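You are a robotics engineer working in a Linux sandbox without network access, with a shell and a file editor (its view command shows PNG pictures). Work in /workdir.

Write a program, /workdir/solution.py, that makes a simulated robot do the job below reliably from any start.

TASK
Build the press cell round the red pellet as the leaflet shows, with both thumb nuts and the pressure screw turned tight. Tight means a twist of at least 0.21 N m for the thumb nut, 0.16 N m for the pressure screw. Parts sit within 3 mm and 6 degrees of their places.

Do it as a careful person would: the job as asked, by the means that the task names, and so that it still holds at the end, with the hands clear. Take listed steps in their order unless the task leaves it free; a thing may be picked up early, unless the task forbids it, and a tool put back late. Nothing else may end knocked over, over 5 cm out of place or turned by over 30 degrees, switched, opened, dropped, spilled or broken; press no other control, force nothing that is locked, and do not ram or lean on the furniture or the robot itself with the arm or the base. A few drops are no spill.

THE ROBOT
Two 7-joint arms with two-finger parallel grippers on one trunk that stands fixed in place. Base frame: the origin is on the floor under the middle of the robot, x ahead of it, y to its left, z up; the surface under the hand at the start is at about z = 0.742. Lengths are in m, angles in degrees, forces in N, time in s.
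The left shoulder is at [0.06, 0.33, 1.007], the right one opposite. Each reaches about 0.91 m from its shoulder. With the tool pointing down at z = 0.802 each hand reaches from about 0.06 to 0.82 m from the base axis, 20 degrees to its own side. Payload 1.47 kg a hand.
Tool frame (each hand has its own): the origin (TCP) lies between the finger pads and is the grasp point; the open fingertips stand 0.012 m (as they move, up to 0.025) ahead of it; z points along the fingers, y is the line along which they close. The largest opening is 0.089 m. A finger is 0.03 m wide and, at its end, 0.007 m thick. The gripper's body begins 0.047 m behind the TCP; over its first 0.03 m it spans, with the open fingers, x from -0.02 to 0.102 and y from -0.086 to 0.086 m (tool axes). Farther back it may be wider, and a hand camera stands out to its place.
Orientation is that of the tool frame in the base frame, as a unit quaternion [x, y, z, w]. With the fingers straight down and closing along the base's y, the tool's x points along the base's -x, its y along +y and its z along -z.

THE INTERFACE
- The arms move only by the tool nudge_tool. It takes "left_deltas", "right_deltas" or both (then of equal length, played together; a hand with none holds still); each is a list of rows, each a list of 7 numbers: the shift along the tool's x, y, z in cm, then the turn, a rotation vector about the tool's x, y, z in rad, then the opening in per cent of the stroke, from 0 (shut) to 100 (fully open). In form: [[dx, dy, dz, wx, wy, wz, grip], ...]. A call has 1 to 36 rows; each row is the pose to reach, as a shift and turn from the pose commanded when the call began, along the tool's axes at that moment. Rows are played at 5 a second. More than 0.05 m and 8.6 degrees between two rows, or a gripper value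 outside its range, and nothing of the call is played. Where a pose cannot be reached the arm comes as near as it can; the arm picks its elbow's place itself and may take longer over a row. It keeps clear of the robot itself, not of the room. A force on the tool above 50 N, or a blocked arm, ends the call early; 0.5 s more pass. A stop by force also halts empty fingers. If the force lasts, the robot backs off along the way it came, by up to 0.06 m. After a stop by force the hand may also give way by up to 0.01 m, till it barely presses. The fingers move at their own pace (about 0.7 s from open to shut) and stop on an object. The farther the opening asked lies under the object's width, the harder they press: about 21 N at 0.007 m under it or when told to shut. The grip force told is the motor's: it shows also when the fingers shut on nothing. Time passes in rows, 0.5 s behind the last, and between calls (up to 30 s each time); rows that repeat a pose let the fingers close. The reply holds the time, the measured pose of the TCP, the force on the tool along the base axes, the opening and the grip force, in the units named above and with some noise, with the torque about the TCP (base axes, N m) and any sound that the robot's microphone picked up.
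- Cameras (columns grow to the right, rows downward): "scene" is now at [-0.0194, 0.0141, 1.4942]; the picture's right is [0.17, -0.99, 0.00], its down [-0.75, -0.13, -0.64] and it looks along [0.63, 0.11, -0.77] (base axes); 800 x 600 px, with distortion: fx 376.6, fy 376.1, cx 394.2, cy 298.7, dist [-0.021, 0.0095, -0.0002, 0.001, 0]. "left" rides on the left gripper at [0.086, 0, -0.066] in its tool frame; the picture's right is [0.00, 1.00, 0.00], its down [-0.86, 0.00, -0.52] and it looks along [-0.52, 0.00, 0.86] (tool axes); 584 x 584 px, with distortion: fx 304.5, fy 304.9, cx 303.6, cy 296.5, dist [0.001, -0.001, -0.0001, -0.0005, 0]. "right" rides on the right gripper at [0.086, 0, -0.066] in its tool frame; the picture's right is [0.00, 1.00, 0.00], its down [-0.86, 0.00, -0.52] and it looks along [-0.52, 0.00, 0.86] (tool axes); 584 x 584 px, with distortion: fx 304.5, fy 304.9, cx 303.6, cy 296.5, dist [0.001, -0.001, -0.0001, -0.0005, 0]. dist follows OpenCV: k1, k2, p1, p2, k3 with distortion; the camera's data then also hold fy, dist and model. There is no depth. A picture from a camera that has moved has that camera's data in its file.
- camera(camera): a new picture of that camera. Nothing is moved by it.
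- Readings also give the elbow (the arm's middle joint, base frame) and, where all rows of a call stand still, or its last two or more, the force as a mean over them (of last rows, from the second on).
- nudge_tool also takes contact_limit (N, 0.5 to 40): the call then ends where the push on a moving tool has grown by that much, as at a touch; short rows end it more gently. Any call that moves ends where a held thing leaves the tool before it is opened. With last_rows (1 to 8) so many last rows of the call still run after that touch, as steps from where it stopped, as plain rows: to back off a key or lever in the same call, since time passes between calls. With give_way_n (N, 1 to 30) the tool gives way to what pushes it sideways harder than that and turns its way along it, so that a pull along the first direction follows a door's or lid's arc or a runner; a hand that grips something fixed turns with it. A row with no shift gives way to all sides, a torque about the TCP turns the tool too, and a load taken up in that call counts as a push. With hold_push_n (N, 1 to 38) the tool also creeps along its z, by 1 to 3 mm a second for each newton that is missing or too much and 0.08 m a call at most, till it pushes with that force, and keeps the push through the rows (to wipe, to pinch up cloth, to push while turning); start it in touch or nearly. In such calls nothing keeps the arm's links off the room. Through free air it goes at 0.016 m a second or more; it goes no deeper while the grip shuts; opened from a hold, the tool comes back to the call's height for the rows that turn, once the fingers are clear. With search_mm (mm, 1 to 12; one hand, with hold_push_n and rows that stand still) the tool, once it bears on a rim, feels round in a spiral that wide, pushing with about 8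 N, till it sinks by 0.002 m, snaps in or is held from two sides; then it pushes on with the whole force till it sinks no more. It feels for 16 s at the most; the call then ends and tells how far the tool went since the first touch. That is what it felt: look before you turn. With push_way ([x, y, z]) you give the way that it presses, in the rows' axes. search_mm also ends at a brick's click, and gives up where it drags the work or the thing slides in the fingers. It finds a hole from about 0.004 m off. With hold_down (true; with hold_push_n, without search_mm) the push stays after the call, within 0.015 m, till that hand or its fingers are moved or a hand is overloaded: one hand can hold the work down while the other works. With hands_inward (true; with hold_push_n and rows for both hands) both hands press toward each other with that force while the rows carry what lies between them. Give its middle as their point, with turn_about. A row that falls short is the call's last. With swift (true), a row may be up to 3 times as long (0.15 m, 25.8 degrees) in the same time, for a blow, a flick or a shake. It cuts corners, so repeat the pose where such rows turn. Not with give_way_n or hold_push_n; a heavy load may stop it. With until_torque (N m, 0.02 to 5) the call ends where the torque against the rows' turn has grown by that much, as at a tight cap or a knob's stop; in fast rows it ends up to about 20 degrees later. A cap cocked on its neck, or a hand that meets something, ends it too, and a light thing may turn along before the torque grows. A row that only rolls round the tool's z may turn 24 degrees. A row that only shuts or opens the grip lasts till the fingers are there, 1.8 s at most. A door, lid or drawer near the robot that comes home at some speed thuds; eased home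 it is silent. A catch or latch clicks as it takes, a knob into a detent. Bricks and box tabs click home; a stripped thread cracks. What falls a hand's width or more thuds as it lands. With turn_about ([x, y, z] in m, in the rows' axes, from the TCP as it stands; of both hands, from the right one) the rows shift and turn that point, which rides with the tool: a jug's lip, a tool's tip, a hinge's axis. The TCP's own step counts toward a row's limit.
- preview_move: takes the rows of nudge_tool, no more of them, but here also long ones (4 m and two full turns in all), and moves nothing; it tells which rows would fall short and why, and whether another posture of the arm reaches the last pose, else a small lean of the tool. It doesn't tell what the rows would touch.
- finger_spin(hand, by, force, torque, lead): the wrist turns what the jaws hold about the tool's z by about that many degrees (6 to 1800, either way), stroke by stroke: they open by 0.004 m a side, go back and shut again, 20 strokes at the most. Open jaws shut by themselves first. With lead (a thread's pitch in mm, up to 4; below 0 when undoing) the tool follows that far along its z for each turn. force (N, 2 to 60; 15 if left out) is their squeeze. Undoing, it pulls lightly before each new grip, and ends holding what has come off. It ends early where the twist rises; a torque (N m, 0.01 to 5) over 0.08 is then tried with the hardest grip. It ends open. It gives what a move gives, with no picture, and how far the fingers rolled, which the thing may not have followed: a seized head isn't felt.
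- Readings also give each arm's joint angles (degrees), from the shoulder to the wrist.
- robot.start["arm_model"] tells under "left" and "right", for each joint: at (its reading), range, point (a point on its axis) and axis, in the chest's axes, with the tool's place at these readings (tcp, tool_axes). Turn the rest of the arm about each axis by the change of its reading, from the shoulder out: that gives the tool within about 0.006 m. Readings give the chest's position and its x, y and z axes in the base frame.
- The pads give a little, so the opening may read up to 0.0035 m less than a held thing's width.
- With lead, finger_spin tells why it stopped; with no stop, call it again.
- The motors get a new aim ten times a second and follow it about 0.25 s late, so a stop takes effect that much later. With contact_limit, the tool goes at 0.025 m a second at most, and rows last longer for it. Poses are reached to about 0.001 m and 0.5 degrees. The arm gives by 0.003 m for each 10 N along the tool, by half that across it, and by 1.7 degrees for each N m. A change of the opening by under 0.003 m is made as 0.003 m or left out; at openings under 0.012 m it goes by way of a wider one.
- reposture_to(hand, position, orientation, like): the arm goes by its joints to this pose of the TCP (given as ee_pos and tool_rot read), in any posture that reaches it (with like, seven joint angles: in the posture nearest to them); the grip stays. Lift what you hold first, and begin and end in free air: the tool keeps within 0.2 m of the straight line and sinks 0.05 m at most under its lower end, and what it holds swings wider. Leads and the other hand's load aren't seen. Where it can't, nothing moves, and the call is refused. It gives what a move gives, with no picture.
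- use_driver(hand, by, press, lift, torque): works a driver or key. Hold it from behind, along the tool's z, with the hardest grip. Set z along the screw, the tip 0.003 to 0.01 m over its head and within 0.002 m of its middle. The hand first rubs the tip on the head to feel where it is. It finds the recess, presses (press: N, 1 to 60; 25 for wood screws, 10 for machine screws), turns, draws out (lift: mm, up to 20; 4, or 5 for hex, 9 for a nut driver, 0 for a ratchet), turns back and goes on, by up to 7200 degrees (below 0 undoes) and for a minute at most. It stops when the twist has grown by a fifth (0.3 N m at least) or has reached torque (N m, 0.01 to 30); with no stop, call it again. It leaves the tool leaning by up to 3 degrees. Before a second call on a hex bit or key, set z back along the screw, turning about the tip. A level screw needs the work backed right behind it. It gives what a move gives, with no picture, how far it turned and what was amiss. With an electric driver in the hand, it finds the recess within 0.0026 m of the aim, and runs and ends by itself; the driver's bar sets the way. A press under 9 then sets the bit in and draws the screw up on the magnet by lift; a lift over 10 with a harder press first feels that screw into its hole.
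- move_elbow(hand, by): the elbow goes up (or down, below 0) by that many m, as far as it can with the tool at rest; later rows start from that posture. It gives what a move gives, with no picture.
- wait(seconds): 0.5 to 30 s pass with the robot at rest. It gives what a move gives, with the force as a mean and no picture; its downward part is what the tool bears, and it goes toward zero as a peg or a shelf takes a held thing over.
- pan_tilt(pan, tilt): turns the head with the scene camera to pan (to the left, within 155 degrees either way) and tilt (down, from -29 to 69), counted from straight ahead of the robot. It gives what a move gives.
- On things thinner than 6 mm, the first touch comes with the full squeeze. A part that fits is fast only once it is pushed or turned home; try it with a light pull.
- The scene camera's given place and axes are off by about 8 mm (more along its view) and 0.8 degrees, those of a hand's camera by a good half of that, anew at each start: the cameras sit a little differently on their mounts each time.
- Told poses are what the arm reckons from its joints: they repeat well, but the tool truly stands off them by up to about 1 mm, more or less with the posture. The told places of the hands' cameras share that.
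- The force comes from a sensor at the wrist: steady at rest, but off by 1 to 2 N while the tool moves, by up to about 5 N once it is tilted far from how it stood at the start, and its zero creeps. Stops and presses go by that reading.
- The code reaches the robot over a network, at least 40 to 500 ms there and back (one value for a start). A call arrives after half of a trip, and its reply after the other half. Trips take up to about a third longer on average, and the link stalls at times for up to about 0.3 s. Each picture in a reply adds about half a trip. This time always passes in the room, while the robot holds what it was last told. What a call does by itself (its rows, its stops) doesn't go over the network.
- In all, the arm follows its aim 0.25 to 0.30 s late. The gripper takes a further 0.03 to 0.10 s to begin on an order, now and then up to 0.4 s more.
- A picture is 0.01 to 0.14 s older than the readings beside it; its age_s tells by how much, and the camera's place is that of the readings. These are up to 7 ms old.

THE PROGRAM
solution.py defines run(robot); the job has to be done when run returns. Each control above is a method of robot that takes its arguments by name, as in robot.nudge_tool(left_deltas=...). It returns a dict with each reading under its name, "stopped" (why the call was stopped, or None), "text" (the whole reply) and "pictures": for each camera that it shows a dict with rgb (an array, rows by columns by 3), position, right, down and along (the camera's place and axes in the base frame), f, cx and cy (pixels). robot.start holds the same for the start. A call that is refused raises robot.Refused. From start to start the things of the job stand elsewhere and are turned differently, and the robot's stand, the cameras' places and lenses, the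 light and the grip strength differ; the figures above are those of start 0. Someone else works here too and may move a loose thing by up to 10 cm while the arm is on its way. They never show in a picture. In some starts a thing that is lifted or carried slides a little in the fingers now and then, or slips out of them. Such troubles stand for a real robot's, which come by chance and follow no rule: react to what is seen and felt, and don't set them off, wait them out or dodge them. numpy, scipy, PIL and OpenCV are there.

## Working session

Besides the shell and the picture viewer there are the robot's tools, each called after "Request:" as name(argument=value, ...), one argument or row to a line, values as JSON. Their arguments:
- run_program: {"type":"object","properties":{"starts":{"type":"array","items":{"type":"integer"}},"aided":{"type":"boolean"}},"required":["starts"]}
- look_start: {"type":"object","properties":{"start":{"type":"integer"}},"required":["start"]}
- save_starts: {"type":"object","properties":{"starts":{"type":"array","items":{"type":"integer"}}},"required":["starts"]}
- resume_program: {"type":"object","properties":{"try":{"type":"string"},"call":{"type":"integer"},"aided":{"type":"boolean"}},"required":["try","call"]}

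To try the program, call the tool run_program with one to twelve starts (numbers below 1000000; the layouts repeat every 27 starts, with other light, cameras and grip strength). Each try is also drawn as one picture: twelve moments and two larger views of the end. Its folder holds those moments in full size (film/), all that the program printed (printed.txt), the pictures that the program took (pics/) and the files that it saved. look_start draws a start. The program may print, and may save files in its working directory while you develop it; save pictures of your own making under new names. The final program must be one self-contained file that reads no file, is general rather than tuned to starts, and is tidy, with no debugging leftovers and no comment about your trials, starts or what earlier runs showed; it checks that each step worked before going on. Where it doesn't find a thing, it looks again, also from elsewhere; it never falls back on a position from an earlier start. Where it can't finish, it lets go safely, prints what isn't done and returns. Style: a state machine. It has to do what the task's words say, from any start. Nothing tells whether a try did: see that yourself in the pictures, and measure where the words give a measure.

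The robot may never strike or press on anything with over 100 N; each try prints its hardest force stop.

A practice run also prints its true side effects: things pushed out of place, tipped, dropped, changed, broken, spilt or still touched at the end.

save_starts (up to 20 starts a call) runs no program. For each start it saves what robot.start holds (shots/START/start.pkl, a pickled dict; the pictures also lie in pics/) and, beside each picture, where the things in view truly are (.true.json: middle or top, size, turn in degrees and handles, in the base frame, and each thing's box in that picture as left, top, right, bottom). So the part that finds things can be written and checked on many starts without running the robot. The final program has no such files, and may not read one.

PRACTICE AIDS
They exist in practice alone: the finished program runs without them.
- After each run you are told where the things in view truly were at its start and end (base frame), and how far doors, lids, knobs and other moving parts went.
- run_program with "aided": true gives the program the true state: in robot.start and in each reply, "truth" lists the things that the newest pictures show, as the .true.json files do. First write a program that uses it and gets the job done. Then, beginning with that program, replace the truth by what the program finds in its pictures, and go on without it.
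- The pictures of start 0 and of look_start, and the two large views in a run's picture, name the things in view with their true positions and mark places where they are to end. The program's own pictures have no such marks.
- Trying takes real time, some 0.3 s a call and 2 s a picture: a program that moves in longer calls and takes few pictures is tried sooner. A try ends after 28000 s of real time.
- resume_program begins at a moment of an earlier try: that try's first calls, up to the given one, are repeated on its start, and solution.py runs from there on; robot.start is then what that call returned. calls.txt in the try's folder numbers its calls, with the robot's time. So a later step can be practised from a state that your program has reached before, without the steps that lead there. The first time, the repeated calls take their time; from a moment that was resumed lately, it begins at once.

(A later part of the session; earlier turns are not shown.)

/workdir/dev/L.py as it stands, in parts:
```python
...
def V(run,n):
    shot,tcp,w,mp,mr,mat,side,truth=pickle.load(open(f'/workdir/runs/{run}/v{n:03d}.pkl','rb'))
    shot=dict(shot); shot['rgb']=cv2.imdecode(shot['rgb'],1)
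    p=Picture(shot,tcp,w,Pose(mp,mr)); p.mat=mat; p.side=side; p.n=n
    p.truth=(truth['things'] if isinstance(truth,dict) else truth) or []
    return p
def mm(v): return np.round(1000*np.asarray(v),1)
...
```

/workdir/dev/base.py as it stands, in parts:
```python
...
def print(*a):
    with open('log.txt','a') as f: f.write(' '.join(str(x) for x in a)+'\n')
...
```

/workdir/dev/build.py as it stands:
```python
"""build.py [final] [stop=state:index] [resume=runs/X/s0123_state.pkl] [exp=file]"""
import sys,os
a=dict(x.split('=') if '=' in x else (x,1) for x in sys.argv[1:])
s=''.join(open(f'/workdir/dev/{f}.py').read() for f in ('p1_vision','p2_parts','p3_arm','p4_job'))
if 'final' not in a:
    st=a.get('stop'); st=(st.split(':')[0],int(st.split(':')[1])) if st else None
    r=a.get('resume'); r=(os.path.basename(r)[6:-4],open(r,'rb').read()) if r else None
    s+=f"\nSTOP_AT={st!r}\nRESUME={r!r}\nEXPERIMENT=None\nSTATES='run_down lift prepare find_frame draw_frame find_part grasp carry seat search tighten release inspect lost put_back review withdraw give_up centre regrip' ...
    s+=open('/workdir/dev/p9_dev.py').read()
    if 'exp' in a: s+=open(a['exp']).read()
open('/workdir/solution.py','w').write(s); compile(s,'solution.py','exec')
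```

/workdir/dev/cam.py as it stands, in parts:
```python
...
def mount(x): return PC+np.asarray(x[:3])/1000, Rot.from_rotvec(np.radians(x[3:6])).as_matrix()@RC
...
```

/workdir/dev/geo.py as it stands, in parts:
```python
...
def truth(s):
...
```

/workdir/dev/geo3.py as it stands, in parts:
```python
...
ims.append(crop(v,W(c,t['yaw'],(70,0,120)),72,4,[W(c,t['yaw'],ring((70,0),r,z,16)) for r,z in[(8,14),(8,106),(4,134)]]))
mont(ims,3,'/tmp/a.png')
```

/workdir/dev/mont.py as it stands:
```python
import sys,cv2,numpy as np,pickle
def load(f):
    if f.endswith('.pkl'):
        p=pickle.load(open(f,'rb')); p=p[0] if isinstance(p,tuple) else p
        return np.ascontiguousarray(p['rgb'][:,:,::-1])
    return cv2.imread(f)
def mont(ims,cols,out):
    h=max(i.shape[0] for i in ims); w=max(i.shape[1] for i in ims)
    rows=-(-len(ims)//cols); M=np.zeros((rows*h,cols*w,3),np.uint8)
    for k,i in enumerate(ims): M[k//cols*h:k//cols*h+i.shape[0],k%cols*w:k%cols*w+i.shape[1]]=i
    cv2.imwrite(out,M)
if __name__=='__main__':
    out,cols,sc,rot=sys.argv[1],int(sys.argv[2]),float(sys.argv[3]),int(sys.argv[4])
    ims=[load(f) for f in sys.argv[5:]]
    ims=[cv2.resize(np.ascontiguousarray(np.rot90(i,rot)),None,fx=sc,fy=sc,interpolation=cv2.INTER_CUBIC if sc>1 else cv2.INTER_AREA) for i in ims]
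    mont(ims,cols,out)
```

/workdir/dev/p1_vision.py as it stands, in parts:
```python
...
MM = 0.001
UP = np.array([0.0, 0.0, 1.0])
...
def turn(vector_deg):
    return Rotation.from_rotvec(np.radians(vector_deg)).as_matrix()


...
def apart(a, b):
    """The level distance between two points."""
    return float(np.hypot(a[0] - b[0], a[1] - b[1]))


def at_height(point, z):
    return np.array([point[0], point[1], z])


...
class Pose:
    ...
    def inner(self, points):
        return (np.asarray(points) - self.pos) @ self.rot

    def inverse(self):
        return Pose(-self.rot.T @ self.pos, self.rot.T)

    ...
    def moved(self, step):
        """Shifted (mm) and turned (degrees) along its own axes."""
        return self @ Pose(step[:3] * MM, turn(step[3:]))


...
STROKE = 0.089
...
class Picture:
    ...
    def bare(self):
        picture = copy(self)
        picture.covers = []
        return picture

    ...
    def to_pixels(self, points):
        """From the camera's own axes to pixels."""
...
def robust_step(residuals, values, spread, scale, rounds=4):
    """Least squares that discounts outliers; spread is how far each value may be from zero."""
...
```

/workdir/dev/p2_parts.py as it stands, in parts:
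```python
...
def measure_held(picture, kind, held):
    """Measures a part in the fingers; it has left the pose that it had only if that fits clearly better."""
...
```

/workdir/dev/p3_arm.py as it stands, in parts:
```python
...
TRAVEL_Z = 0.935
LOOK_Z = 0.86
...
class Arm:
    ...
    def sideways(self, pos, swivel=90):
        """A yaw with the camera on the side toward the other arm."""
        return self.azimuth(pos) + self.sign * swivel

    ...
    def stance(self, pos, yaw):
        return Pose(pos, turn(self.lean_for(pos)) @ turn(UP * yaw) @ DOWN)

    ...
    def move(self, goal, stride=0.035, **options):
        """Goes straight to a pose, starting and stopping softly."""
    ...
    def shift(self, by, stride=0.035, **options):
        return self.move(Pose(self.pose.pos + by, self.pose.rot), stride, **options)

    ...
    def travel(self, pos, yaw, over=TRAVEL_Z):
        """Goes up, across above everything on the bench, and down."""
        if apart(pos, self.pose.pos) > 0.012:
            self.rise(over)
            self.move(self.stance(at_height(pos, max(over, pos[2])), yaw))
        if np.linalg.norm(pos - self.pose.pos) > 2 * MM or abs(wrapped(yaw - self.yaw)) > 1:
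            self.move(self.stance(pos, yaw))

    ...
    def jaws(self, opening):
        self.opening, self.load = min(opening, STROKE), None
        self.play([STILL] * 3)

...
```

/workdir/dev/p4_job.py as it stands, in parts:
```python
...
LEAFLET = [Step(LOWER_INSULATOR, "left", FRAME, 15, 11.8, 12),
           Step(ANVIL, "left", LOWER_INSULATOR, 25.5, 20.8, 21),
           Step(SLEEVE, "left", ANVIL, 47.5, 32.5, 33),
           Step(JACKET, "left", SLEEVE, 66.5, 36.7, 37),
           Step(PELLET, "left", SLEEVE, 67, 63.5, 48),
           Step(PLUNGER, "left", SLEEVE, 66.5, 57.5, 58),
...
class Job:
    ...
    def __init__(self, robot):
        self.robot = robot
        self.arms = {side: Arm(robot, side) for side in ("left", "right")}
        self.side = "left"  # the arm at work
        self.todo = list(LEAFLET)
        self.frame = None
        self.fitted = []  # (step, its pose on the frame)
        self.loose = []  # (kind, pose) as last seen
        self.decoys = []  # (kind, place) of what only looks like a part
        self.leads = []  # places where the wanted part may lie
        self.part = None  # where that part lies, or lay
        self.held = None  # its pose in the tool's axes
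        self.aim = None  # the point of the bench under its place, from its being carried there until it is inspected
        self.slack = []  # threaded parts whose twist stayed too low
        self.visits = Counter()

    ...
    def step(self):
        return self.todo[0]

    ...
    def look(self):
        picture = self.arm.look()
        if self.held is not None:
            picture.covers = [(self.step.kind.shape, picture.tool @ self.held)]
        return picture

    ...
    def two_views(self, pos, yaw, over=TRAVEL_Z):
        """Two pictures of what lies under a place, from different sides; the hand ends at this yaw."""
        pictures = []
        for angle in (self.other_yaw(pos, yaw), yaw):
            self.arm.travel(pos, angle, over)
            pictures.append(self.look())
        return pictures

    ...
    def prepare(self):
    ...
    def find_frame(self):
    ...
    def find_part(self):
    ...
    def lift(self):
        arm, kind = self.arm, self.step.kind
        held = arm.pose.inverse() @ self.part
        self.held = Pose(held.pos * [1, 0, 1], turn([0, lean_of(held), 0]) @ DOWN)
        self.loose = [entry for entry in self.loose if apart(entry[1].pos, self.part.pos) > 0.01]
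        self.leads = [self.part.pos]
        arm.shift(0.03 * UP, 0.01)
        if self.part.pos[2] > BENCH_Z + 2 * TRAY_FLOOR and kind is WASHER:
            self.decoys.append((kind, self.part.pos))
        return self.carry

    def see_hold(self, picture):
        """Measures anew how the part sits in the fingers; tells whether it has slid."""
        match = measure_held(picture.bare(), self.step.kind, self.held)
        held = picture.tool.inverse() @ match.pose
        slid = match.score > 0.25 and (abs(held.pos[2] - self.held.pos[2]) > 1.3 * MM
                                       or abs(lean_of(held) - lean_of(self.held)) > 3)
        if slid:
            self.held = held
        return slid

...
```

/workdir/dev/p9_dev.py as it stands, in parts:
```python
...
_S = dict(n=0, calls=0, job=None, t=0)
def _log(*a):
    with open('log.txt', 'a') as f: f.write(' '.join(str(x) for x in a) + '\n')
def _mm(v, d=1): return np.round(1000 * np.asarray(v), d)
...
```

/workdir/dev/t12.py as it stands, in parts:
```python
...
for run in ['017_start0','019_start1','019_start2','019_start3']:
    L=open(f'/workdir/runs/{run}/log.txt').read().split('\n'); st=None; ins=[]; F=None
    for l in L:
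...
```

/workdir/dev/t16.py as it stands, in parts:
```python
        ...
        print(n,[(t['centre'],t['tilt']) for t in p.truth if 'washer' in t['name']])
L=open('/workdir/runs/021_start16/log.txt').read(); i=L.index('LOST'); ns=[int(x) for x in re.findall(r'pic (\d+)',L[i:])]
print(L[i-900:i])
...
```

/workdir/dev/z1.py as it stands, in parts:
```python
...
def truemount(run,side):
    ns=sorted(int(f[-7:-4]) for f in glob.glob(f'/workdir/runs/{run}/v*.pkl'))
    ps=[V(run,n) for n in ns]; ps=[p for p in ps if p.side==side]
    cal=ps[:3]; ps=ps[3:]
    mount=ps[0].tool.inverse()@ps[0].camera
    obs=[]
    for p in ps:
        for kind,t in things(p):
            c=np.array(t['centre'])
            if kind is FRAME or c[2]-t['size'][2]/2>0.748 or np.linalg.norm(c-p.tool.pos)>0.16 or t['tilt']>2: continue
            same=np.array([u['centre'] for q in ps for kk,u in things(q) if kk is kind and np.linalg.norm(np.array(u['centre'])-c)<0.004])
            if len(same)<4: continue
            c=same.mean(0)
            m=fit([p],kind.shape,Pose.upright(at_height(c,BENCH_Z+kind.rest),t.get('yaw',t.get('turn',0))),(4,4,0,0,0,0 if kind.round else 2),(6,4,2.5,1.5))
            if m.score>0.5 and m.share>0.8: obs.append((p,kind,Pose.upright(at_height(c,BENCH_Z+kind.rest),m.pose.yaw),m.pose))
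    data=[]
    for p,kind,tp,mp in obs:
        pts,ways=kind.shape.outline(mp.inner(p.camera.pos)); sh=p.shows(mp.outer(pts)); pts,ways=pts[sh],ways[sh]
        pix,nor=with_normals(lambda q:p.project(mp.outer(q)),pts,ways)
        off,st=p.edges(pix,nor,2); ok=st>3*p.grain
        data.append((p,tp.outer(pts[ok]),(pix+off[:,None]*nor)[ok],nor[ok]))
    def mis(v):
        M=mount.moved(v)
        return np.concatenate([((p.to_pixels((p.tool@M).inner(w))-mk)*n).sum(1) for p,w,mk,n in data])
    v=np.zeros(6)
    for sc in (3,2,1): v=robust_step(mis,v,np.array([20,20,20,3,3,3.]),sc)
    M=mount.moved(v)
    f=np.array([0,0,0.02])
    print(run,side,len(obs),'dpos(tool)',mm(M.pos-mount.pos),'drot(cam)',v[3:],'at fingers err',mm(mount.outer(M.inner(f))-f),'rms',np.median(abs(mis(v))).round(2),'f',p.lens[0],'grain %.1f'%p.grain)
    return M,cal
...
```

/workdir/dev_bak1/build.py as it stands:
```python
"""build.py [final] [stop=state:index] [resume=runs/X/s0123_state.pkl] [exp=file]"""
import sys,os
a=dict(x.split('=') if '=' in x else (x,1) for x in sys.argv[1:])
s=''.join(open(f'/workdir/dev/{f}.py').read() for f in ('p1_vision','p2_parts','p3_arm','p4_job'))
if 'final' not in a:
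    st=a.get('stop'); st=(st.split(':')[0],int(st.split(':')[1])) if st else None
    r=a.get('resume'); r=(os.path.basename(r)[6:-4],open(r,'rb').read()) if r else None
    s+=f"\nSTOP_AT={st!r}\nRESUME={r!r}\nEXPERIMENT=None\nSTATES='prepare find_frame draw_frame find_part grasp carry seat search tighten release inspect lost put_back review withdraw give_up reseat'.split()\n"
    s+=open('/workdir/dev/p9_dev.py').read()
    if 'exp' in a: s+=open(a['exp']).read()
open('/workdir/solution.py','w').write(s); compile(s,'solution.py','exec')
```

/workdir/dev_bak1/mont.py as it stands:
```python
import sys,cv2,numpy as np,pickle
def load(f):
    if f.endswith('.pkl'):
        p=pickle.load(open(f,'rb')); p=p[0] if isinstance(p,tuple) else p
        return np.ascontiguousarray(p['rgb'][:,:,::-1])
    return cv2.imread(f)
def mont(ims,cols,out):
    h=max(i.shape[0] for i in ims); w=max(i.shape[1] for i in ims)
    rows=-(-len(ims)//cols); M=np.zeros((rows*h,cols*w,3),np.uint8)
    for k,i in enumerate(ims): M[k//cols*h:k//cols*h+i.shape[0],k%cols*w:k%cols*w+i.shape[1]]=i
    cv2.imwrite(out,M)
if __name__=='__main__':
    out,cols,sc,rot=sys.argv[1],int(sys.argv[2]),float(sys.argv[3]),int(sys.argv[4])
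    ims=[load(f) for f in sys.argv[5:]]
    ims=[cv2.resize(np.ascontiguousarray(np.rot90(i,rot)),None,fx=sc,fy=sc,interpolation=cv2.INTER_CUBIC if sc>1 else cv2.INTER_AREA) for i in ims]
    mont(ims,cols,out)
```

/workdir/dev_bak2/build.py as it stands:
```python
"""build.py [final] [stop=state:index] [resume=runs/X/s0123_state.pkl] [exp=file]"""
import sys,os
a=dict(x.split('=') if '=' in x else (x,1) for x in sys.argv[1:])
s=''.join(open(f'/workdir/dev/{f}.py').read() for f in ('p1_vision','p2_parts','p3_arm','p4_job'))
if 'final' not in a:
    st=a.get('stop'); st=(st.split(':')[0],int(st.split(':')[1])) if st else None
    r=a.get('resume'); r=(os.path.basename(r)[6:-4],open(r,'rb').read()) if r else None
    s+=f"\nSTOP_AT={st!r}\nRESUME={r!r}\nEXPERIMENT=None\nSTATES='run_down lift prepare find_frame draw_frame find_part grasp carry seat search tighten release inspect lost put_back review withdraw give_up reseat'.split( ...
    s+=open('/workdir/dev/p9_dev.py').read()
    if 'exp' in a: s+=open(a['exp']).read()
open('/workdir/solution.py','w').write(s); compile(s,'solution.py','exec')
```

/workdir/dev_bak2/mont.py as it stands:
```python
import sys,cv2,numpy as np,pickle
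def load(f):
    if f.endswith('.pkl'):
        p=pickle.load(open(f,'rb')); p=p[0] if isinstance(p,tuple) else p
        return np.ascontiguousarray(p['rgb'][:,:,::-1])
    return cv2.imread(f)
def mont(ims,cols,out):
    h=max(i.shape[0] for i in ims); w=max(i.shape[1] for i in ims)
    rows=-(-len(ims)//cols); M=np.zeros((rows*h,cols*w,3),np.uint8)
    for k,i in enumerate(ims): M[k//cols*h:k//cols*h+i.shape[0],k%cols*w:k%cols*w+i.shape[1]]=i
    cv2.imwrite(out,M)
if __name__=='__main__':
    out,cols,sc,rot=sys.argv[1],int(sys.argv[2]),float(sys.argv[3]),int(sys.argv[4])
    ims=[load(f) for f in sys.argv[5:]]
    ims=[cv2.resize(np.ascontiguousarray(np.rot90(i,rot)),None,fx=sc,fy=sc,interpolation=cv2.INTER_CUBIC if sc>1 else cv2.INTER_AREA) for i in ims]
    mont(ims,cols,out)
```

```bash
cd /workdir/dev; python3 - <<'E'
import re
s=open('z1.py').read()
s=s.replace("""        M=mount.moved(v)
        return np.concatenate([((p.to_pixels((p.tool@M).inner(w))-mk)*n).sum(1) for p,w,mk,n in data])
    v=np.zeros(6)
    for sc in (3,2,1): v=robust_step(mis,v,np.array([20,20,20,3,3,3.]),sc)
    M=mount.moved(v)""","""        M=mount.moved(v[:6]); c=np.array(data[0][0].lens[2:4])
        return np.concatenate([(((p.to_pixels((p.tool@M).inner(w))-c)*(1+v[6]/100)+c-mk)*n).sum(1) for p,w,mk,n in data])
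    v=np.zeros(7)
    for sc in (3,2,1): v=robust_step(mis,v,np.array([20,20,20,3,3,3.,3]),sc)
    M=mount.moved(v[:6])""").replace("'f',p.lens[0]","'f',p.lens[:4]")
open('z2.py','w').write(s)
E
python3 z2.py 022_start14 022_start17 022_start22 022_start23 022_start24 022_start25
```

```text
022_start14 left 31 dpos(tool) [ 0.5 -0.3 -2.3] drot(cam) [ 0.21 -0.06 -0.13  0.9 ] at fingers err [-0.7  0.4  2. ] rms 0.64 f (304.5, 304.9, 303.6, 296.5) grain 1.0
022_start14 right 26 dpos(tool) [-0.7  0.3  0.8] drot(cam) [ 0.07  0.   -0.02 -0.43] at fingers err [ 0.6 -0.3 -0.9] rms 0.6 f (304.5, 304.9, 303.6, 296.5) grain 1.2
022_start17 left 30 dpos(tool) [-1.2 -0.7 -1.5] drot(cam) [ 0.35  0.23 -0.04  0.26] at fingers err [0.8 0.3 1. ] rms 0.44 f (304.5, 304.9, 303.6, 296.5) grain 0.8
022_start17 right 24 dpos(tool) [ 0.2  0.8 -3.7] drot(cam) [ 0.11 -0.17 -0.13  0.9 ] at fingers err [-0.4 -0.5  3.6] rms 0.47 f (304.5, 304.9, 303.6, 296.5) grain 0.8
022_start22 left 35 dpos(tool) [-1.9 -0.9  1.8] drot(cam) [ 0.08  0.3  -0.04 -1.27] at fingers err [ 1.7  0.3 -1.9] rms 0.63 f (304.5, 304.9, 303.6, 296.5) grain 1.2
022_start22 right 23 dpos(tool) [-1.2  0.7  0.7] drot(cam) [ 0.13 -0.13  0.16 -1.05] at fingers err [ 1.  -0.3 -0.9] rms 0.76 f (304.5, 304.9, 303.6, 296.5) grain 0.8
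022_start23 left 31 dpos(tool) [ 0.4  0.2 -0.5] drot(cam) [-0.05 -0.13 -0.33  0.19] at fingers err [-0.3 -0.   0.6] rms 0.42 f (304.5, 304.9, 303.6, 296.5) grain 1.3
022_start23 right 22 dpos(tool) [-0.9 -0.5 -1.2] drot(cam) [ 0.33  0.1  -0.03 -0.17] at fingers err [0.4 0.2 0.7] rms 0.39 f (304.5, 304.9, 303.6, 296.5) grain 0.9
022_start24 left 32 dpos(tool) [ 0.   0.1 -0.6] drot(cam) [ 0.09 -0.03 -0.05  0.58] at fingers err [-0.1 -0.1  0.5] rms 0.51 f (304.5, 304.9, 303.6, 296.5) grain 0.8
022_start24 right 23 dpos(tool) [-1.5  0.9  0.1] drot(cam) [ 0.3  -0.2  -0.14 -1.22] at fingers err [ 1.1 -0.5 -0.6] rms 0.43 f (304.5, 304.9, 303.6, 296.5) grain 0.8
022_start25 left 32 dpos(tool) [-0.2 -0.7 -2.4] drot(cam) [0.33 0.1  0.09 0.93] at fingers err [-0.2  0.6  1.9] rms 0.59 f (304.5, 304.9, 303.6, 296.5) grain 0.8
022_start25 right 23 dpos(tool) [-1.8  1.2  0.1] drot(cam) [ 0.32 -0.23  0.06 -1.09] at fingers err [ 1.3 -0.7 -0.6] rms 0.5 f (304.5, 304.9, 303.6, 296.5) grain 0.8
```

```bash
cd /workdir; for f in $(grep -l "^LOST" runs/0*/log.txt); do echo "=== $f"; grep -B7 -A3 -m1 "^LOST" $f | cut -c1-200; done 2>/dev/null | head -120
```

```text
=== runs/020_start7/log.txt
    c417 t798 r 3  [ 584.9 -226.3  775.6] yaw-79.0 [-0.1  0.1] F [0.8, -0.4, 0.1] Mz 0.02 w 27.1 27.7 j  
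LIFT thumb nut c417 t798
    c418 t800 r 4  [ 584.5 -226.   806.1] yaw-79.0 [-0.2 -0. ] F [0.7, -0.6, 0.1] Mz 0.0 w 26.0 1.4 j  
  held [ 0.4 -0.  29.9] [0.  0.1 0. ]
CARRY thumb nut c418 t800
    c419 t801 r 5  [ 584.8 -225.7  811.6] yaw-79.0 [ 0. -0.] F [0.7, -0.4, 0.1] Mz 0.0 w 0.0 22.7 j  stopped in row 1 (right hand): the held thing left the tool
      | stopped in row 1 (right hand): the held thing left the tool; the commanded pose is now the measured one
LOST thumb nut c419 t801
    c420 t802 r 5  [ 584.6 -225.9  935.1] yaw-79.0 [ 0. -0.] F [0.7, -0.4, -0.1] Mz 0.01 w 0.0 22.9 j  
    c421 t804 r 3  [ 584.8 -225.8  935. ] yaw-79.0 [ 0. -0.] F [0.9, -0.3, -0.1] Mz 0.01 w 88.8 0.1 j  
    c422 t808 r wait {'seconds': 3} [ 584.8 -225.8  935. ] yaw-79.0 [ 0. -0.] F [0.9, -0.3, -0.1] Mz 0.01 w 88.8 0.1 j [-9, 15, 22, 105, -6, 62, -85] 
=== runs/021_start16/log.txt
LIFT thumb nut c418 t792
    c419 t794 r 4  [ 584.9 -169.4  805.6] yaw-73.0 [ 0. -0.] F [-0.8, -0.5, -0.6] Mz 0.0 w 26.8 28.0 j  
  held [-0.7 -0.  29.8] [0.  0.1 0. ]
CARRY thumb nut c419 t794
    c420 t796 r 5  [ 585.  -169.1  935.9] yaw-72.9 [ 0. -0.] F [-0.7, -0.7, -0.9] Mz 0.0 w 0.0 20.0 j  stopped in row 5 (right hand): the held thing left the tool
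      | heard: thud
      | stopped in row 5 (right hand): the held thing left the tool; the commanded pose is now the measured one
LOST thumb nut c420 t796
    c421 t797 r 3  [ 585.  -169.   935.8] yaw-72.9 [ 0. -0.] F [-0.9, -0.8, -0.6] Mz 0.0 w 88.8 0.1 j  
    c422 t801 r wait {'seconds': 3} [ 585.  -169.   935.8] yaw-72.9 [ 0. -0.] F [-0.8, -0.6, -0.7] Mz 0.0 w 88.8 0.1 j [4, 17, 15, 101, -5, 62, -87] 
FIND_PART thumb nut c422 t801
=== runs/021_start19/log.txt
    c88 t138 l 3  [636.1 362.4 784.1] yaw-176.8 [-0.1 -0.2] F [0.1, -0.1, -0.1] Mz 0.02 w 12.7 26.7 j  
LIFT steel anvil c88 t138
    c89 t139 l 4  [635.9 363.  814.3] yaw-176.8 [-0.1 -0.2] F [0.4, -0.6, -1.3] Mz 0.02 w 12.7 27.4 j  
  held [-0.   0.  38.4] [ 0.  -0.2  0. ]
CARRY steel anvil c89 t139
    c90 t141 l 5  [635.7 362.8 938.6] yaw-176.8 [-0.1  0.1] F [-0.1, -0.5, -0.5] Mz 0.02 w 0.0 21.6 j  stopped in row 5 (left hand): the held thing left the tool
      | stopped in row 5 (left hand): the held thing left the tool; the commanded pose is now the measured one
LOST steel anvil c90 t141
    c91 t142 l 3  [635.5 362.9 938.9] yaw-176.8 [-0.1  0.1] F [0.0, -0.1, -0.1] Mz 0.02 w 88.8 0.2 j  
    c92 t146 r wait {'seconds': 3} [ 429.2 -419.6  970.1] yaw-103.6 [ 0.1 -0.2] F [-0.3, -0.4, 0.1] Mz -0.01 w 88.8 0.3 j [-4, -18, -9, 134, -3, 63, -88] 
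FIND_PART steel anvil c92 t146
=== runs/021_start21/log.txt
    c170 t292 l 3  [689.9 373.1 776.6] yaw93.7 [ 0.1 -0.1] F [0.6, 0.1, 0.1] Mz -0.01 w 36.4 28.0 j  
LIFT blue jacket c170 t292
    c171 t294 l 4  [690.3 373.7 806.9] yaw93.7 [ 0.1 -0.1] F [0.5, 0.2, -0.7] Mz -0.02 w 36.4 27.7 j  
  held [-0.  -0.  30.9] [0.  0.1 0. ]
CARRY blue jacket c171 t294
    c172 t295 l 5  [690.3 374.2 908.4] yaw93.7 [ 0.1 -0.1] F [0.5, 0.1, -0.6] Mz -0.01 w 0.0 22.7 j  stopped in row 4 (left hand): the held thing left the tool
      | stopped in row 4 (left hand): the held thing left the tool; the commanded pose is now the measured one
LOST blue jacket c172 t295
    c173 t296 l 1  [690.4 374.2 935.6] yaw93.7 [ 0.1 -0.1] F [0.5, -0.3, -0.1] Mz -0.01 w 0.0 22.2 j  
    c174 t299 l 3  [690.  374.3 934.8] yaw93.7 [ 0.1 -0.1] F [0.4, 0.0, -0.5] Mz 0.0 w 88.9 0.0 j  
    c175 t303 r wait {'seconds': 3} [ 429.2 -419.8  969.8] yaw-103.6 [ 0. -0.] F [1.0, 0.0, -0.4] Mz 0.01 w 88.9 0.0 j [-4, -17, -9, 134, -3, 63, -87] 
```

```bash
cd /workdir/dev; python3 - <<'E'
from L import *
for run in ('020_start7','021_start16','021_start19','021_start21'):
    L=open(f'/workdir/runs/{run}/log.txt').read()
    i=L.index('\nLOST'); kind=L[i:].split()[2]
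    before=int(re.findall(r'pic (\d+)',L[:i])[-1]); after=int(re.findall(r'pic (\d+)',L[i:])[0])
    for n in (before,after):
        p=V(run,n); print(run,n,[(t['name'],mm(t['centre']).tolist(),t.get('tilt')) for t in p.truth if kind in t['name']])
p=V('021_start16',after:=int(re.findall(r'pic (\d+)',(L:=open('/workdir/runs/021_start16/log.txt').read())[L.index('\nLOST'):])[0]))
print(p.truth[0].keys()); print([ (t['name'],t.get('size')) for t in p.truth])
q=V('021_start16',after-1)
cv2.imwrite('/tmp/a.png',cv2.resize(np.hstack([q.rgb,p.rgb])[:,:,::-1].astype(np.uint8),None,fx=1.4,fy=1.4,interpolation=cv2.INTER_CUBIC))
E
```

```text
020_start7 104 [('thumb nut', [562.0, 49.0, 871.0], 0), ('thumb nut', [585.0, -226.0, 753.0], 0)]
020_start7 105 [('thumb nut', [562.0, 49.0, 871.0], 0), ('thumb nut', [579.0, -227.0, 753.0], 0)]
021_start16 104 [('thumb nut', [429.0, 2.0, 871.0], 0), ('thumb nut', [585.0, -170.0, 753.0], 0)]
021_start16 105 [('thumb nut', [429.0, 2.0, 871.0], 0), ('thumb nut', [628.0, -179.0, 760.0], 90)]
021_start19 24 [('steel anvil', [636.0, 362.0, 759.0], 0)]
021_start19 25 [('steel anvil', [639.0, 352.0, 759.0], 0)]
021_start21 44 [('blue jacket', [690.0, 372.0, 758.0], 0)]
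021_start21 45 [('blue jacket', [689.0, 373.0, 758.0], 0)]
dict_keys(['name', 'centre', 'size', 'yaw', 'tilt', 'foot_top_z'])
[('press cell frame', [0.18, 0.072, 0.134]), ('white insulator', [0.036, 0.036, 0.014]), ('steel anvil', [0.026, 0.026, 0.027]), ('beige sleeve', [0.034, 0.032, 0.034]), ('blue jacket', [0.038, 0.036, 0.024]), ('brass plunger', [0.026, 0.026, 0.031]), ('black insulator', [0.036, 0.036, 0.014]), ('blue bridge', [0.172, 0.032, 0.018]), ('thick washer', [0.022, 0.021, 0.004]), ('thick washer', [0.022, 0.021, 0.004]), ('thumb nut', [0.028, 0.028, 0.015]), ('thumb nut', [0.028, 0.028, 0.015]), ('pressure screw', [0.034, 0.034, 0.05]), ('white clamp tray', [0.21, 0.2, 0.022]), ('towel', None), ('grey piston tray', [0.2, 0.2, 0.016])]
```

View /tmp/a.png

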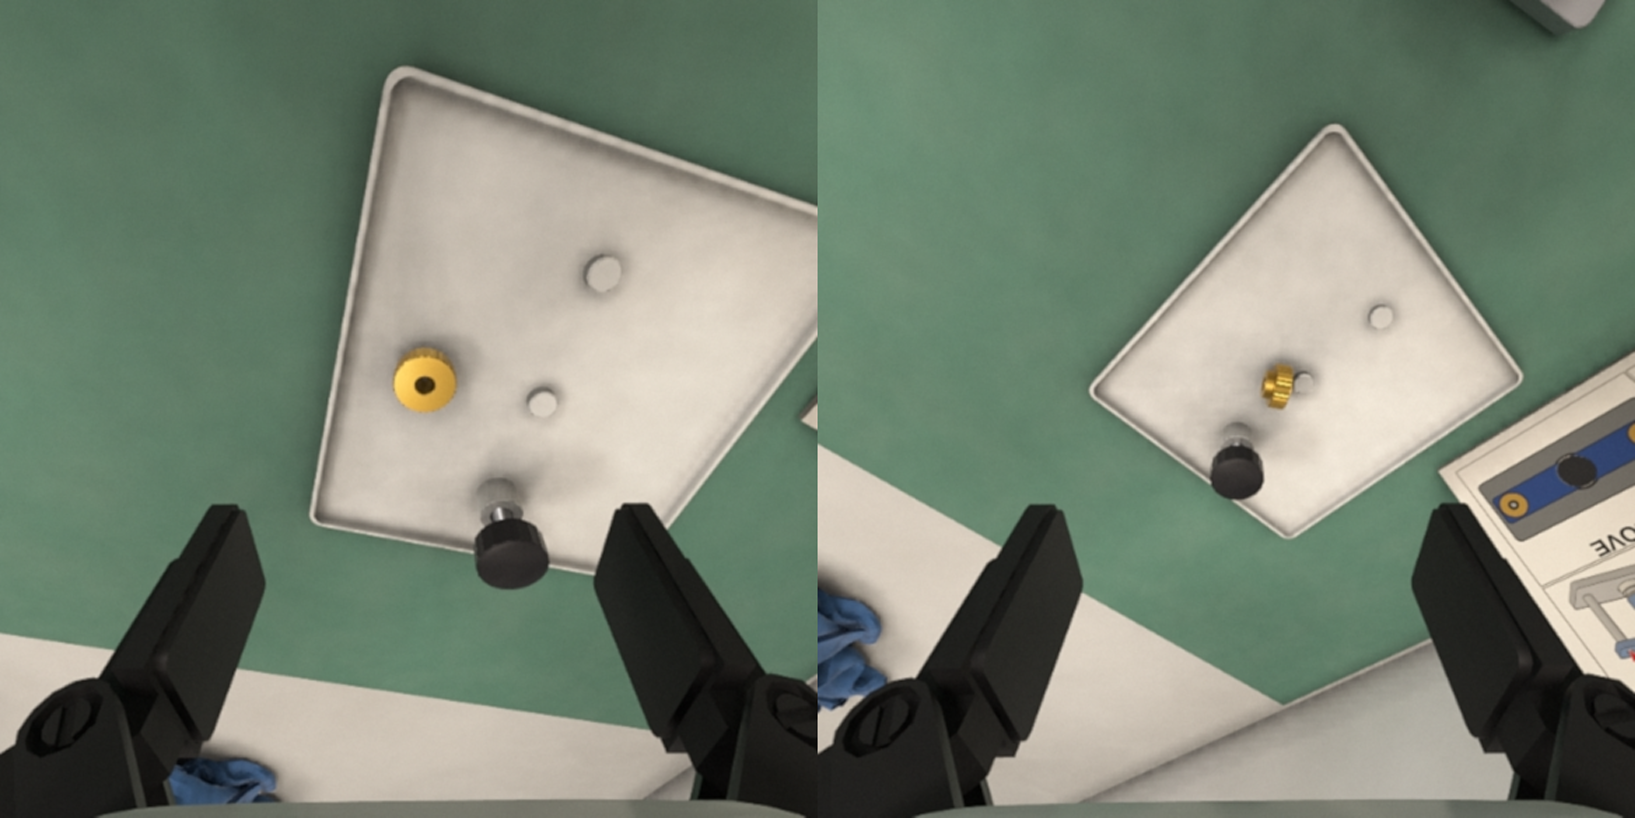

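```bash
cd /workdir; cp -r dev dev_bak3; python3 - <<'E'
p='dev/p4_job.py'; s=open(p).read()
s=s.replace("""        self.held = None  # its pose in the tool's axes
""","""        self.held = None  # its pose in the tool's axes
        self.sight = np.zeros(3)  # how far from that pose the camera showed it before it was lifted
""")
s=s.replace("""        self.loose = [entry for entry in self.loose if apart(entry[1].pos, self.part.pos) > 0.01]
        self.leads = [self.part.pos]
""","""        picture = arm.look()
        match = measure_held(picture, kind, self.held)
        sight = picture.tool.inner(match.pose.pos) - self.held.pos
        self.sight = sight.clip(-2.5 * MM, 2.5 * MM) * (match.score > 0.25)
        self.loose = [entry for entry in self.loose if apart(entry[1].pos, self.part.pos) > 0.01]
        self.leads = [self.part.pos]
""")
s=s.replace("""        match = measure_held(picture.bare(), self.step.kind, self.held)
        held = picture.tool.inverse() @ match.pose
""","""        match = measure_held(picture.bare(), self.step.kind, Pose(self.held.pos + self.sight, self.held.rot))
        held = picture.tool.inverse() @ match.pose
        held.pos -= self.sight
""")
open(p,'w').write(s)
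E
cat > dev/e_drop.py <<'E'

def EXPERIMENT(job):
    rng = np.random.default_rng(int(abs(job.robot.start['left_ee_pos'][0]) * 1e4))
    job.prepare()
    def truth(kind, near):
        tr = _S['truth']; tr = tr['things'] if isinstance(tr, dict) else tr
        c = [t for t in tr if kind.name in t['name']]
        return min(c, key=lambda t: apart(t['centre'], near)) if c else None
    job.find_frame()
    for i in [5, 0, 1, 2, 3, 4, 6, 12, 8, 10, 9, 11]:
        job.todo = LEAFLET[i:]; job.leads = []; job.visits.clear()
        kind = job.step.kind
        try:
            st = job.find_part()
            if st.__name__ != 'grasp': _log('DROP none', kind.name); continue
            st = st()
            if st.__name__ != 'lift': _log('DROP nograsp', kind.name); continue
            st()
            arm = job.arm; origin = job.part.pos.copy()
            h = rng.uniform(0.02, 0.12); tilt = rng.uniform(10, 50) * rng.choice([1, 1, -0.4])
            arm.shift(h * UP)
            arm.move(arm.pose @ Pose(np.zeros(3), turn([0, tilt, 0])))
            job.held = None; arm.jaws(kind.span + 0.012)
        except Slipped:
            job.held = None; arm = job.arm; h = tilt = -1
        arm.opening = STROKE
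        pos = at_height(origin, TRAVEL_Z); arm.move(arm.stance(pos, arm.yaw)); job.robot.wait(seconds=3)
        arm.travel(pos, arm.sideways(pos, 60)); p = arm.look()
        t = truth(kind, origin)
        if t is None: _log('DROP gone', kind.name); continue
        c = np.array(t['centre'])
        ps = job.two_views(at_height(c, LOOK_Z), arm.sideways(c))
        t = truth(kind, c)
        _log('DROP', kind.name, 'h %.0f tilt %.0f' % (1000 * h + 30, tilt), [p.n] + [q.n for q in ps], 'moved %.0f' % (1000 * apart(t['centre'], origin)), _mm(t['centre']), 'tilt', t['tilt'], 'yaw', t['yaw'])
E
python3 dev/build.py exp=dev/e_drop.py
```

```text
(no output)
```

Request:
run_program(
  starts=[3,8,11,16],
  aided=true,
)

```text
start 3: the program ran to its end; ended at 468 s after 327 calls; force stops 0; side effects: none; picture: runs/023_start3/film.png
truly, at the start (base frame, m): press cell frame middle [0.57, 0.079, 0.809], turned -19.0 degrees; white insulator middle [0.587, 0.361, 0.753], turned -94.0 degrees; steel anvil middle [0.653, 0.418, 0.759], turned -94.0 degrees; beige sleeve middle [0.582, 0.299, 0.763], turned -94.0 degrees; blue jacket middle [0.715, 0.413, 0.758], turned -94.0 degrees; red pellet middle [0.648, 0.356, 0.751], turned -94.0 degrees; brass plunger middle [0.705, 0.289, 0.761], turned -94.0 degrees; black insulator middle [0.591, 0.423, 0.753], turned -94.0 degrees; blue bridge middle [0.705, -0.12, 0.755], turned -90.0 degrees; thick washer middle [0.643, -0.058, 0.755], turned -90.0 degrees; thick washer middle [0.643, -0.12, 0.755], turned -90.0 degrees; thumb nut middle [0.585, -0.058, 0.753], turned 90.0 degrees; thumb nut middle [0.585, -0.12, 0.753], turned 90.0 degrees; pressure screw middle [0.643, -0.182, 0.771],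 turned 90.0 degrees; white clamp tray middle [0.645, -0.12, 0.753], turned -90.0 degrees; grey piston tray middle [0.648, 0.356, 0.75], turned -94.0 degrees
truly, at the end (base frame, m): press cell frame middle [0.57, 0.079, 0.809], turned -19.0 degrees; white insulator middle [0.586, 0.364, 0.753], turned -96.0 degrees; steel anvil middle [0.653, 0.418, 0.759], turned -95.0 degrees; beige sleeve middle [0.581, 0.277, 0.767], turned -91.0 degrees; blue jacket middle [0.713, 0.38, 0.758], turned -92.0 degrees; red pellet middle [0.672, 0.361, 0.751], turned -102.0 degrees; brass plunger middle [0.708, 0.271, 0.762], turned -91.0 degrees; black insulator middle [0.591, 0.425, 0.753], turned -86.0 degrees; blue bridge middle [0.705, -0.12, 0.755], turned -90.0 degrees; thick washer middle [0.626, -0.048, 0.748], turned -71.0 degrees; thick washer middle [0.643, -0.12, 0.755], turned -90.0 degrees; thumb nut middle [0.57, -0.025, 0.757], turned 114.0 degrees; thumb nut middle [0.585, -0.12, 0.753], turned 90.0 degrees; pressure screw middle [0.639, -0.167, 0.766], turned 80.0 degrees; white clamp tray middle [0.645, -0.12, 0.753], turned -90.0 degrees; grey piston tray middle [0.648, 0.356, 0.75], turned -95.0 degrees

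start 8: the program ran to its end; ended at 505 s after 351 calls; force stops 0; side effects: none; picture: runs/023_start8/film.png
truly, at the start (base frame, m): press cell frame middle [0.656, 0.091, 0.809], turned 72.0 degrees; white insulator middle [0.624, 0.317, 0.753], turned -92.0 degrees; steel anvil middle [0.688, 0.377, 0.759], turned -92.0 degrees; beige sleeve middle [0.623, 0.255, 0.763], turned -92.0 degrees; blue jacket middle [0.75, 0.375, 0.758], turned -92.0 degrees; red pellet middle [0.686, 0.315, 0.751], turned -92.0 degrees; brass plunger middle [0.747, 0.251, 0.761], turned -92.0 degrees; black insulator middle [0.626, 0.379, 0.753], turned -92.0 degrees; blue bridge middle [0.754, -0.164, 0.755], turned -91.0 degrees; thick washer middle [0.693, -0.101, 0.755], turned -91.0 degrees; thick washer middle [0.692, -0.163, 0.755], turned -91.0 degrees; thumb nut middle [0.635, -0.1, 0.753], turned 89.0 degrees; thumb nut middle [0.634, -0.162, 0.753], turned 89.0 degrees; pressure screw middle [0.691, -0.225, 0.771], turned 89.0 degrees; grey piston tray middle [0.686, 0.315, 0.75], turned -92.0 degrees; white clamp tray middle [0.694, -0.163, 0.753], turned -91.0 degrees
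truly, at the end (base frame, m): press cell frame middle [0.656, 0.091, 0.809], turned 72.0 degrees; white insulator middle [0.625, 0.321, 0.753], turned -92.0 degrees; steel anvil middle [0.683, 0.38, 0.759], turned -85.0 degrees; beige sleeve middle [0.622, 0.263, 0.763], turned -108.0 degrees; blue jacket middle [0.75, 0.384, 0.758], turned -89.0 degrees; red pellet middle [0.688, 0.319, 0.751], turned -93.0 degrees; brass plunger middle [0.724, 0.177, 0.757], turned 16.0 degrees; black insulator middle [0.626, 0.383, 0.753], turned -107.0 degrees; blue bridge middle [0.754, -0.164, 0.755], turned -91.0 degrees; thick washer middle [0.678, -0.106, 0.752], turned -51.0 degrees; thick washer middle [0.692, -0.163, 0.755], turned -91.0 degrees; thumb nut middle [0.628, -0.084, 0.753], turned 92.0 degrees; thumb nut middle [0.634, -0.149, 0.753], turned 87.0 degrees; pressure screw middle [0.696, -0.243, 0.766], turned 52.0 degrees; white clamp tray middle [0.694, -0.163, 0.753], turned -91.0 degrees; press cell leaflet middle [0.908, 0.05, 0.875], turned -90.0 degrees

start 11: the program ran to its end; ended at 473 s after 320 calls; force stops 0; side effects: none; picture: runs/023_start11/film.png
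truly, at the start (base frame, m): press cell frame middle [0.672, 0.032, 0.809], turned 156.0 degrees; white insulator middle [0.636, 0.247, 0.753], turned -87.0 degrees; steel anvil middle [0.695, 0.312, 0.759], turned -87.0 degrees; beige sleeve middle [0.64, 0.185, 0.763], turned -87.0 degrees; blue jacket middle [0.757, 0.315, 0.758], turned -87.0 degrees; red pellet middle [0.698, 0.25, 0.751], turned -87.0 degrees; brass plunger middle [0.763, 0.191, 0.761], turned -87.0 degrees; black insulator middle [0.633, 0.308, 0.753], turned -87.0 degrees; blue bridge middle [0.752, -0.223, 0.755], turned -89.0 degrees; thick washer middle [0.689, -0.162, 0.755], turned -89.0 degrees; thick washer middle [0.69, -0.224, 0.755], turned -89.0 degrees; thumb nut middle [0.631, -0.162, 0.753], turned 91.0 degrees; thumb nut middle [0.632, -0.224, 0.753], turned 91.0 degrees; pressure screw middle [0.691, -0.286, 0.771], turned 91.0 degrees; towel middle [0.625, 0.582, 0.759], its own corners [[0.586, 0.51, 0.743], [0.549, 0.605, 0.743], [0.596, 0.728, 0.743], [0.759, 0.551, 0.743]], 34% lying open; white clamp tray middle [0.692, -0.224, 0.753], turned -89.0 degrees
truly, at the end (base frame, m): press cell frame middle [0.672, 0.032, 0.809], turned 156.0 degrees; white insulator middle [0.637, 0.236, 0.753], turned -85.0 degrees; steel anvil middle [0.695, 0.312, 0.759], turned -87.0 degrees; beige sleeve middle [0.643, 0.166, 0.763], turned -69.0 degrees; blue jacket middle [0.763, 0.286, 0.758], turned -88.0 degrees; red pellet middle [0.688, 0.248, 0.751], turned -80.0 degrees; brass plunger middle [0.769, 0.175, 0.762], turned -103.0 degrees; black insulator middle [0.633, 0.298, 0.753], turned -82.0 degrees; blue bridge middle [0.752, -0.223, 0.755], turned -89.0 degrees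; thick washer middle [0.709, -0.143, 0.748], turned -93.0 degrees; thick washer middle [0.693, -0.21, 0.752], turned -126.0 degrees; thumb nut middle [0.637, -0.179, 0.753], turned 75.0 degrees; thumb nut middle [0.623, -0.2, 0.757], turned 68.0 degrees; pressure screw middle [0.683, -0.234, 0.758], turned 50.0 degrees; white clamp tray middle [0.692, -0.224, 0.753], turned -89.0 degrees; towel middle [0.625, 0.582, 0.759], its own corners [[0.586, 0.51, 0.743], [0.549, 0.605, 0.743], [0.596, 0.728, 0.743], [0.759, 0.551, 0.743]], 34% lying open

start 16: the program ran to its end; ended at 405 s after 280 calls; force stops 0; side effects: none; picture: runs/023_start16/film.png
truly, at the start (base frame, m): press cell frame middle [0.563, 0.047, 0.809], turned 31.0 degrees; white insulator middle [0.588, 0.3, 0.753], turned -92.0 degrees; steel anvil middle [0.652, 0.359, 0.759], turned -92.0 degrees; beige sleeve middle [0.585, 0.238, 0.763], turned -92.0 degrees; blue jacket middle [0.714, 0.356, 0.758], turned -92.0 degrees; red pellet middle [0.65, 0.297, 0.751], turned -92.0 degrees; brass plunger middle [0.709, 0.233, 0.761], turned -92.0 degrees; black insulator middle [0.59, 0.362, 0.753], turned -92.0 degrees; blue bridge middle [0.705, -0.165, 0.755], turned -88.0 degrees; thick washer middle [0.64, -0.105, 0.755], turned -88.0 degrees; thick washer middle [0.643, -0.167, 0.755], turned -88.0 degrees; thumb nut middle [0.583, -0.108, 0.753], turned 92.0 degrees; thumb nut middle [0.585, -0.17, 0.753], turned 92.0 degrees; pressure screw middle [0.646, -0.229, 0.771], turned 92.0 degrees; white clamp tray middle [0.645, -0.167, 0.753], turned -88.0 degrees; towel middle [0.575, 0.632, 0.759], its own corners [[0.536, 0.56, 0.743], [0.499, 0.655, 0.743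], [0.546, 0.778, 0.743], [0.709, 0.601, 0.743]], 34% lying open
truly, at the end (base frame, m): press cell frame middle [0.563, 0.047, 0.809], turned 31.0 degrees; white insulator middle [0.587, 0.285, 0.753], turned -92.0 degrees; steel anvil middle [0.652, 0.359, 0.759], turned -92.0 degrees; beige sleeve middle [0.582, 0.22, 0.763], turned -101.0 degrees; blue jacket middle [0.715, 0.347, 0.758], turned -81.0 degrees; red pellet middle [0.649, 0.291, 0.751], turned -90.0 degrees; brass plunger middle [0.69, 0.124, 0.753], turned 17.0 degrees; black insulator middle [0.591, 0.341, 0.753], turned -99.0 degrees; blue bridge middle [0.688, -0.172, 0.755], turned -84.0 degrees; thick washer middle [0.632, -0.103, 0.748], turned -96.0 degrees; thick washer middle [0.635, -0.149, 0.748], turned -88.0 degrees; thumb nut middle [0.565, -0.119, 0.753], turned 99.0 degrees; thumb nut middle [0.571, -0.146, 0.753], turned 128.0 degrees; pressure screw middle [0.607, -0.118, 0.771], turned -1.0 degrees; white clamp tray middle [0.642, -0.193, 0.753], turned -79.0 degrees; towel middle [0.575, 0.632, 0.759], its own corners [[0.536, 0.56, 0.743], [0.499, 0.655, 0.743], [0.546, 0.778, 0.743], [0.709, 0.601, 0.743]], 34% lying open
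```

```bash
cd /workdir; grep -h "^DROP\|Traceback\|Error" runs/023*/log.txt | sort -s -k2,3 | cut -c1-150
```

```text
DROP beige sleeve h 131 tilt 31 [31, 32, 33] moved 20 [643. 166. 763.] tilt 0 yaw -69.0
DROP beige sleeve h 61 tilt 25 [31, 32, 33] moved 18 [582. 220. 763.] tilt 0 yaw -101.0
DROP beige sleeve h 61 tilt 37 [31, 32, 33] moved 22 [581. 277. 767.] tilt 16 yaw -91.0
DROP beige sleeve h 77 tilt -10 [35, 36, 37] moved 8 [622. 263. 763.] tilt 0 yaw -108.0
DROP black insulator h 129 tilt 23 [52, 53, 54] moved 11 [633. 298. 753.] tilt 0 yaw -82.0
DROP black insulator h 51 tilt 36 [52, 53, 54] moved 21 [591. 341. 753.] tilt 0 yaw -99.0
DROP black insulator h 52 tilt -5 [52, 53, 54] moved 3 [591. 425. 753.] tilt 0 yaw -86.0
DROP black insulator h 135 tilt -11 [56, 57, 58] moved 4 [626. 383. 753.] tilt 0 yaw -107.0
DROP blue jacket h 64 tilt 26 [38, 39, 40] moved 31 [763. 286. 758.] tilt 0 yaw -88.0
DROP blue jacket h 83 tilt 14 [38, 39, 40] moved 9 [715. 347. 758.] tilt 0 yaw -81.0
DROP blue jacket h 79 tilt 37 [38, 39, 40] moved 33 [713. 380. 758.] tilt 0 yaw -92.0
DROP blue jacket h 124 tilt -14 [42, 43, 44] moved 9 [750. 384. 758.] tilt 0 yaw -89.0
DROP brass plunger h 56 tilt 27 [14, 15, 16] moved 18 [769. 175. 762.] tilt 35 yaw -103.0
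DROP brass plunger h 123 tilt 47 [14, 15, 16] moved 110 [690. 124. 753.] tilt 70 yaw 17.0
DROP brass plunger h 64 tilt 28 [14, 15, 16] moved 18 [708. 271. 762.] tilt 33 yaw -91.0
DROP brass plunger h 76 tilt 34 [14, 15, 16] moved 77 [724. 177. 757.] tilt 180 yaw 16.0
DROP nograsp steel anvil
DROP nograsp steel anvil
DROP nograsp steel anvil
DROP nograsp thumb nut
DROP nograsp thumb nut
DROP nograsp washer
DROP nograsp washer
DROP pressure screw h 140 tilt 48 [59, 60, 61] moved 52 [ 683. -234.  758.] tilt 70 yaw 50.0
DROP pressure screw h 113 tilt -11 [59, 60, 61] moved 53 [ 619. -183.  771.] tilt 180 yaw -26.0
DROP pressure screw h 115 tilt 21 [59, 60, 61] moved 16 [ 639. -167.  766.] tilt 42 yaw 80.0
DROP pressure screw h 86 tilt -19 [63, 64, 65] moved 19 [ 696. -243.  766.] tilt 43 yaw 53.0
DROP red pellet h 74 tilt 49 [45, 46, 47] moved 11 [688. 248. 751.] tilt 0 yaw -80.0
DROP red pellet h 93 tilt 16 [45, 46, 47] moved 6 [649. 291. 751.] tilt 0 yaw -90.0
DROP red pellet h 122 tilt 21 [45, 46, 47] moved 24 [672. 361. 751.] tilt 0 yaw -102.0
DROP red pellet h 103 tilt -11 [49, 50, 51] moved 4 [688. 319. 751.] tilt 0 yaw -93.0
DROP steel anvil h 130 tilt 24 [28, 29, 30] moved 6 [683. 380. 759.] tilt 0 yaw -85.0
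DROP thumb nut h 130 tilt -16 [69, 70, 71] moved 18 [ 637. -179.  753.] tilt 0 yaw 76.0
DROP thumb nut h 89 tilt 46 [83, 84, 85] moved 26 [ 623. -200.  757.] tilt 32 yaw 68.0
DROP thumb nut h 135 tilt 21 [73, 74, 75] moved 19 [579. -40. 753.] tilt 0 yaw 93.0
DROP thumb nut h 133 tilt 49 [87, 88, 89] moved 18 [570. -25. 757.] tilt 42 yaw 114.0
DROP thumb nut h 57 tilt 18 [77, 78, 79] moved 13 [ 634. -150.  753.] tilt 0 yaw 87.0
DROP thumb nut h 119 tilt 13 [91, 92, 93] moved 18 [628. -84. 753.] tilt 0 yaw 92.0
DROP washer h 130 tilt 43 [76, 77, 78] moved 27 [ 709. -143.  748.] tilt 0 yaw -93.0
DROP washer h 113 tilt 44 [66, 67, 68] moved 81 [ 635. -149.  748.] tilt 0 yaw -88.0
DROP washer h 149 tilt 35 [66, 67, 68] moved 13 [633. -52. 753.] tilt 27 yaw -81.0
DROP washer h 149 tilt 47 [80, 81, 82] moved 7 [626. -48. 748.] tilt 0 yaw -71.0
DROP washer h 72 tilt 22 [70, 71, 72] moved 30 [ 663. -101.  748.] tilt 180 yaw -84.0
DROP washer h 74 tilt 43 [84, 85, 86] moved 16 [ 678. -106.  752.] tilt 158 yaw -51.0
DROP white insulator h 99 tilt 24 [21, 22, 23] moved 11 [637. 236. 753.] tilt 0 yaw -85.0
DROP white insulator h 79 tilt 33 [21, 22, 23] moved 14 [587. 285. 753.] tilt 0 yaw -92.0
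DROP white insulator h 90 tilt -7 [21, 22, 23] moved 3 [586. 364. 753.] tilt 0 yaw -96.0
DROP white insulator h 122 tilt -9 [21, 22, 23] moved 4 [625. 321. 753.] tilt 0 yaw -92.0
```

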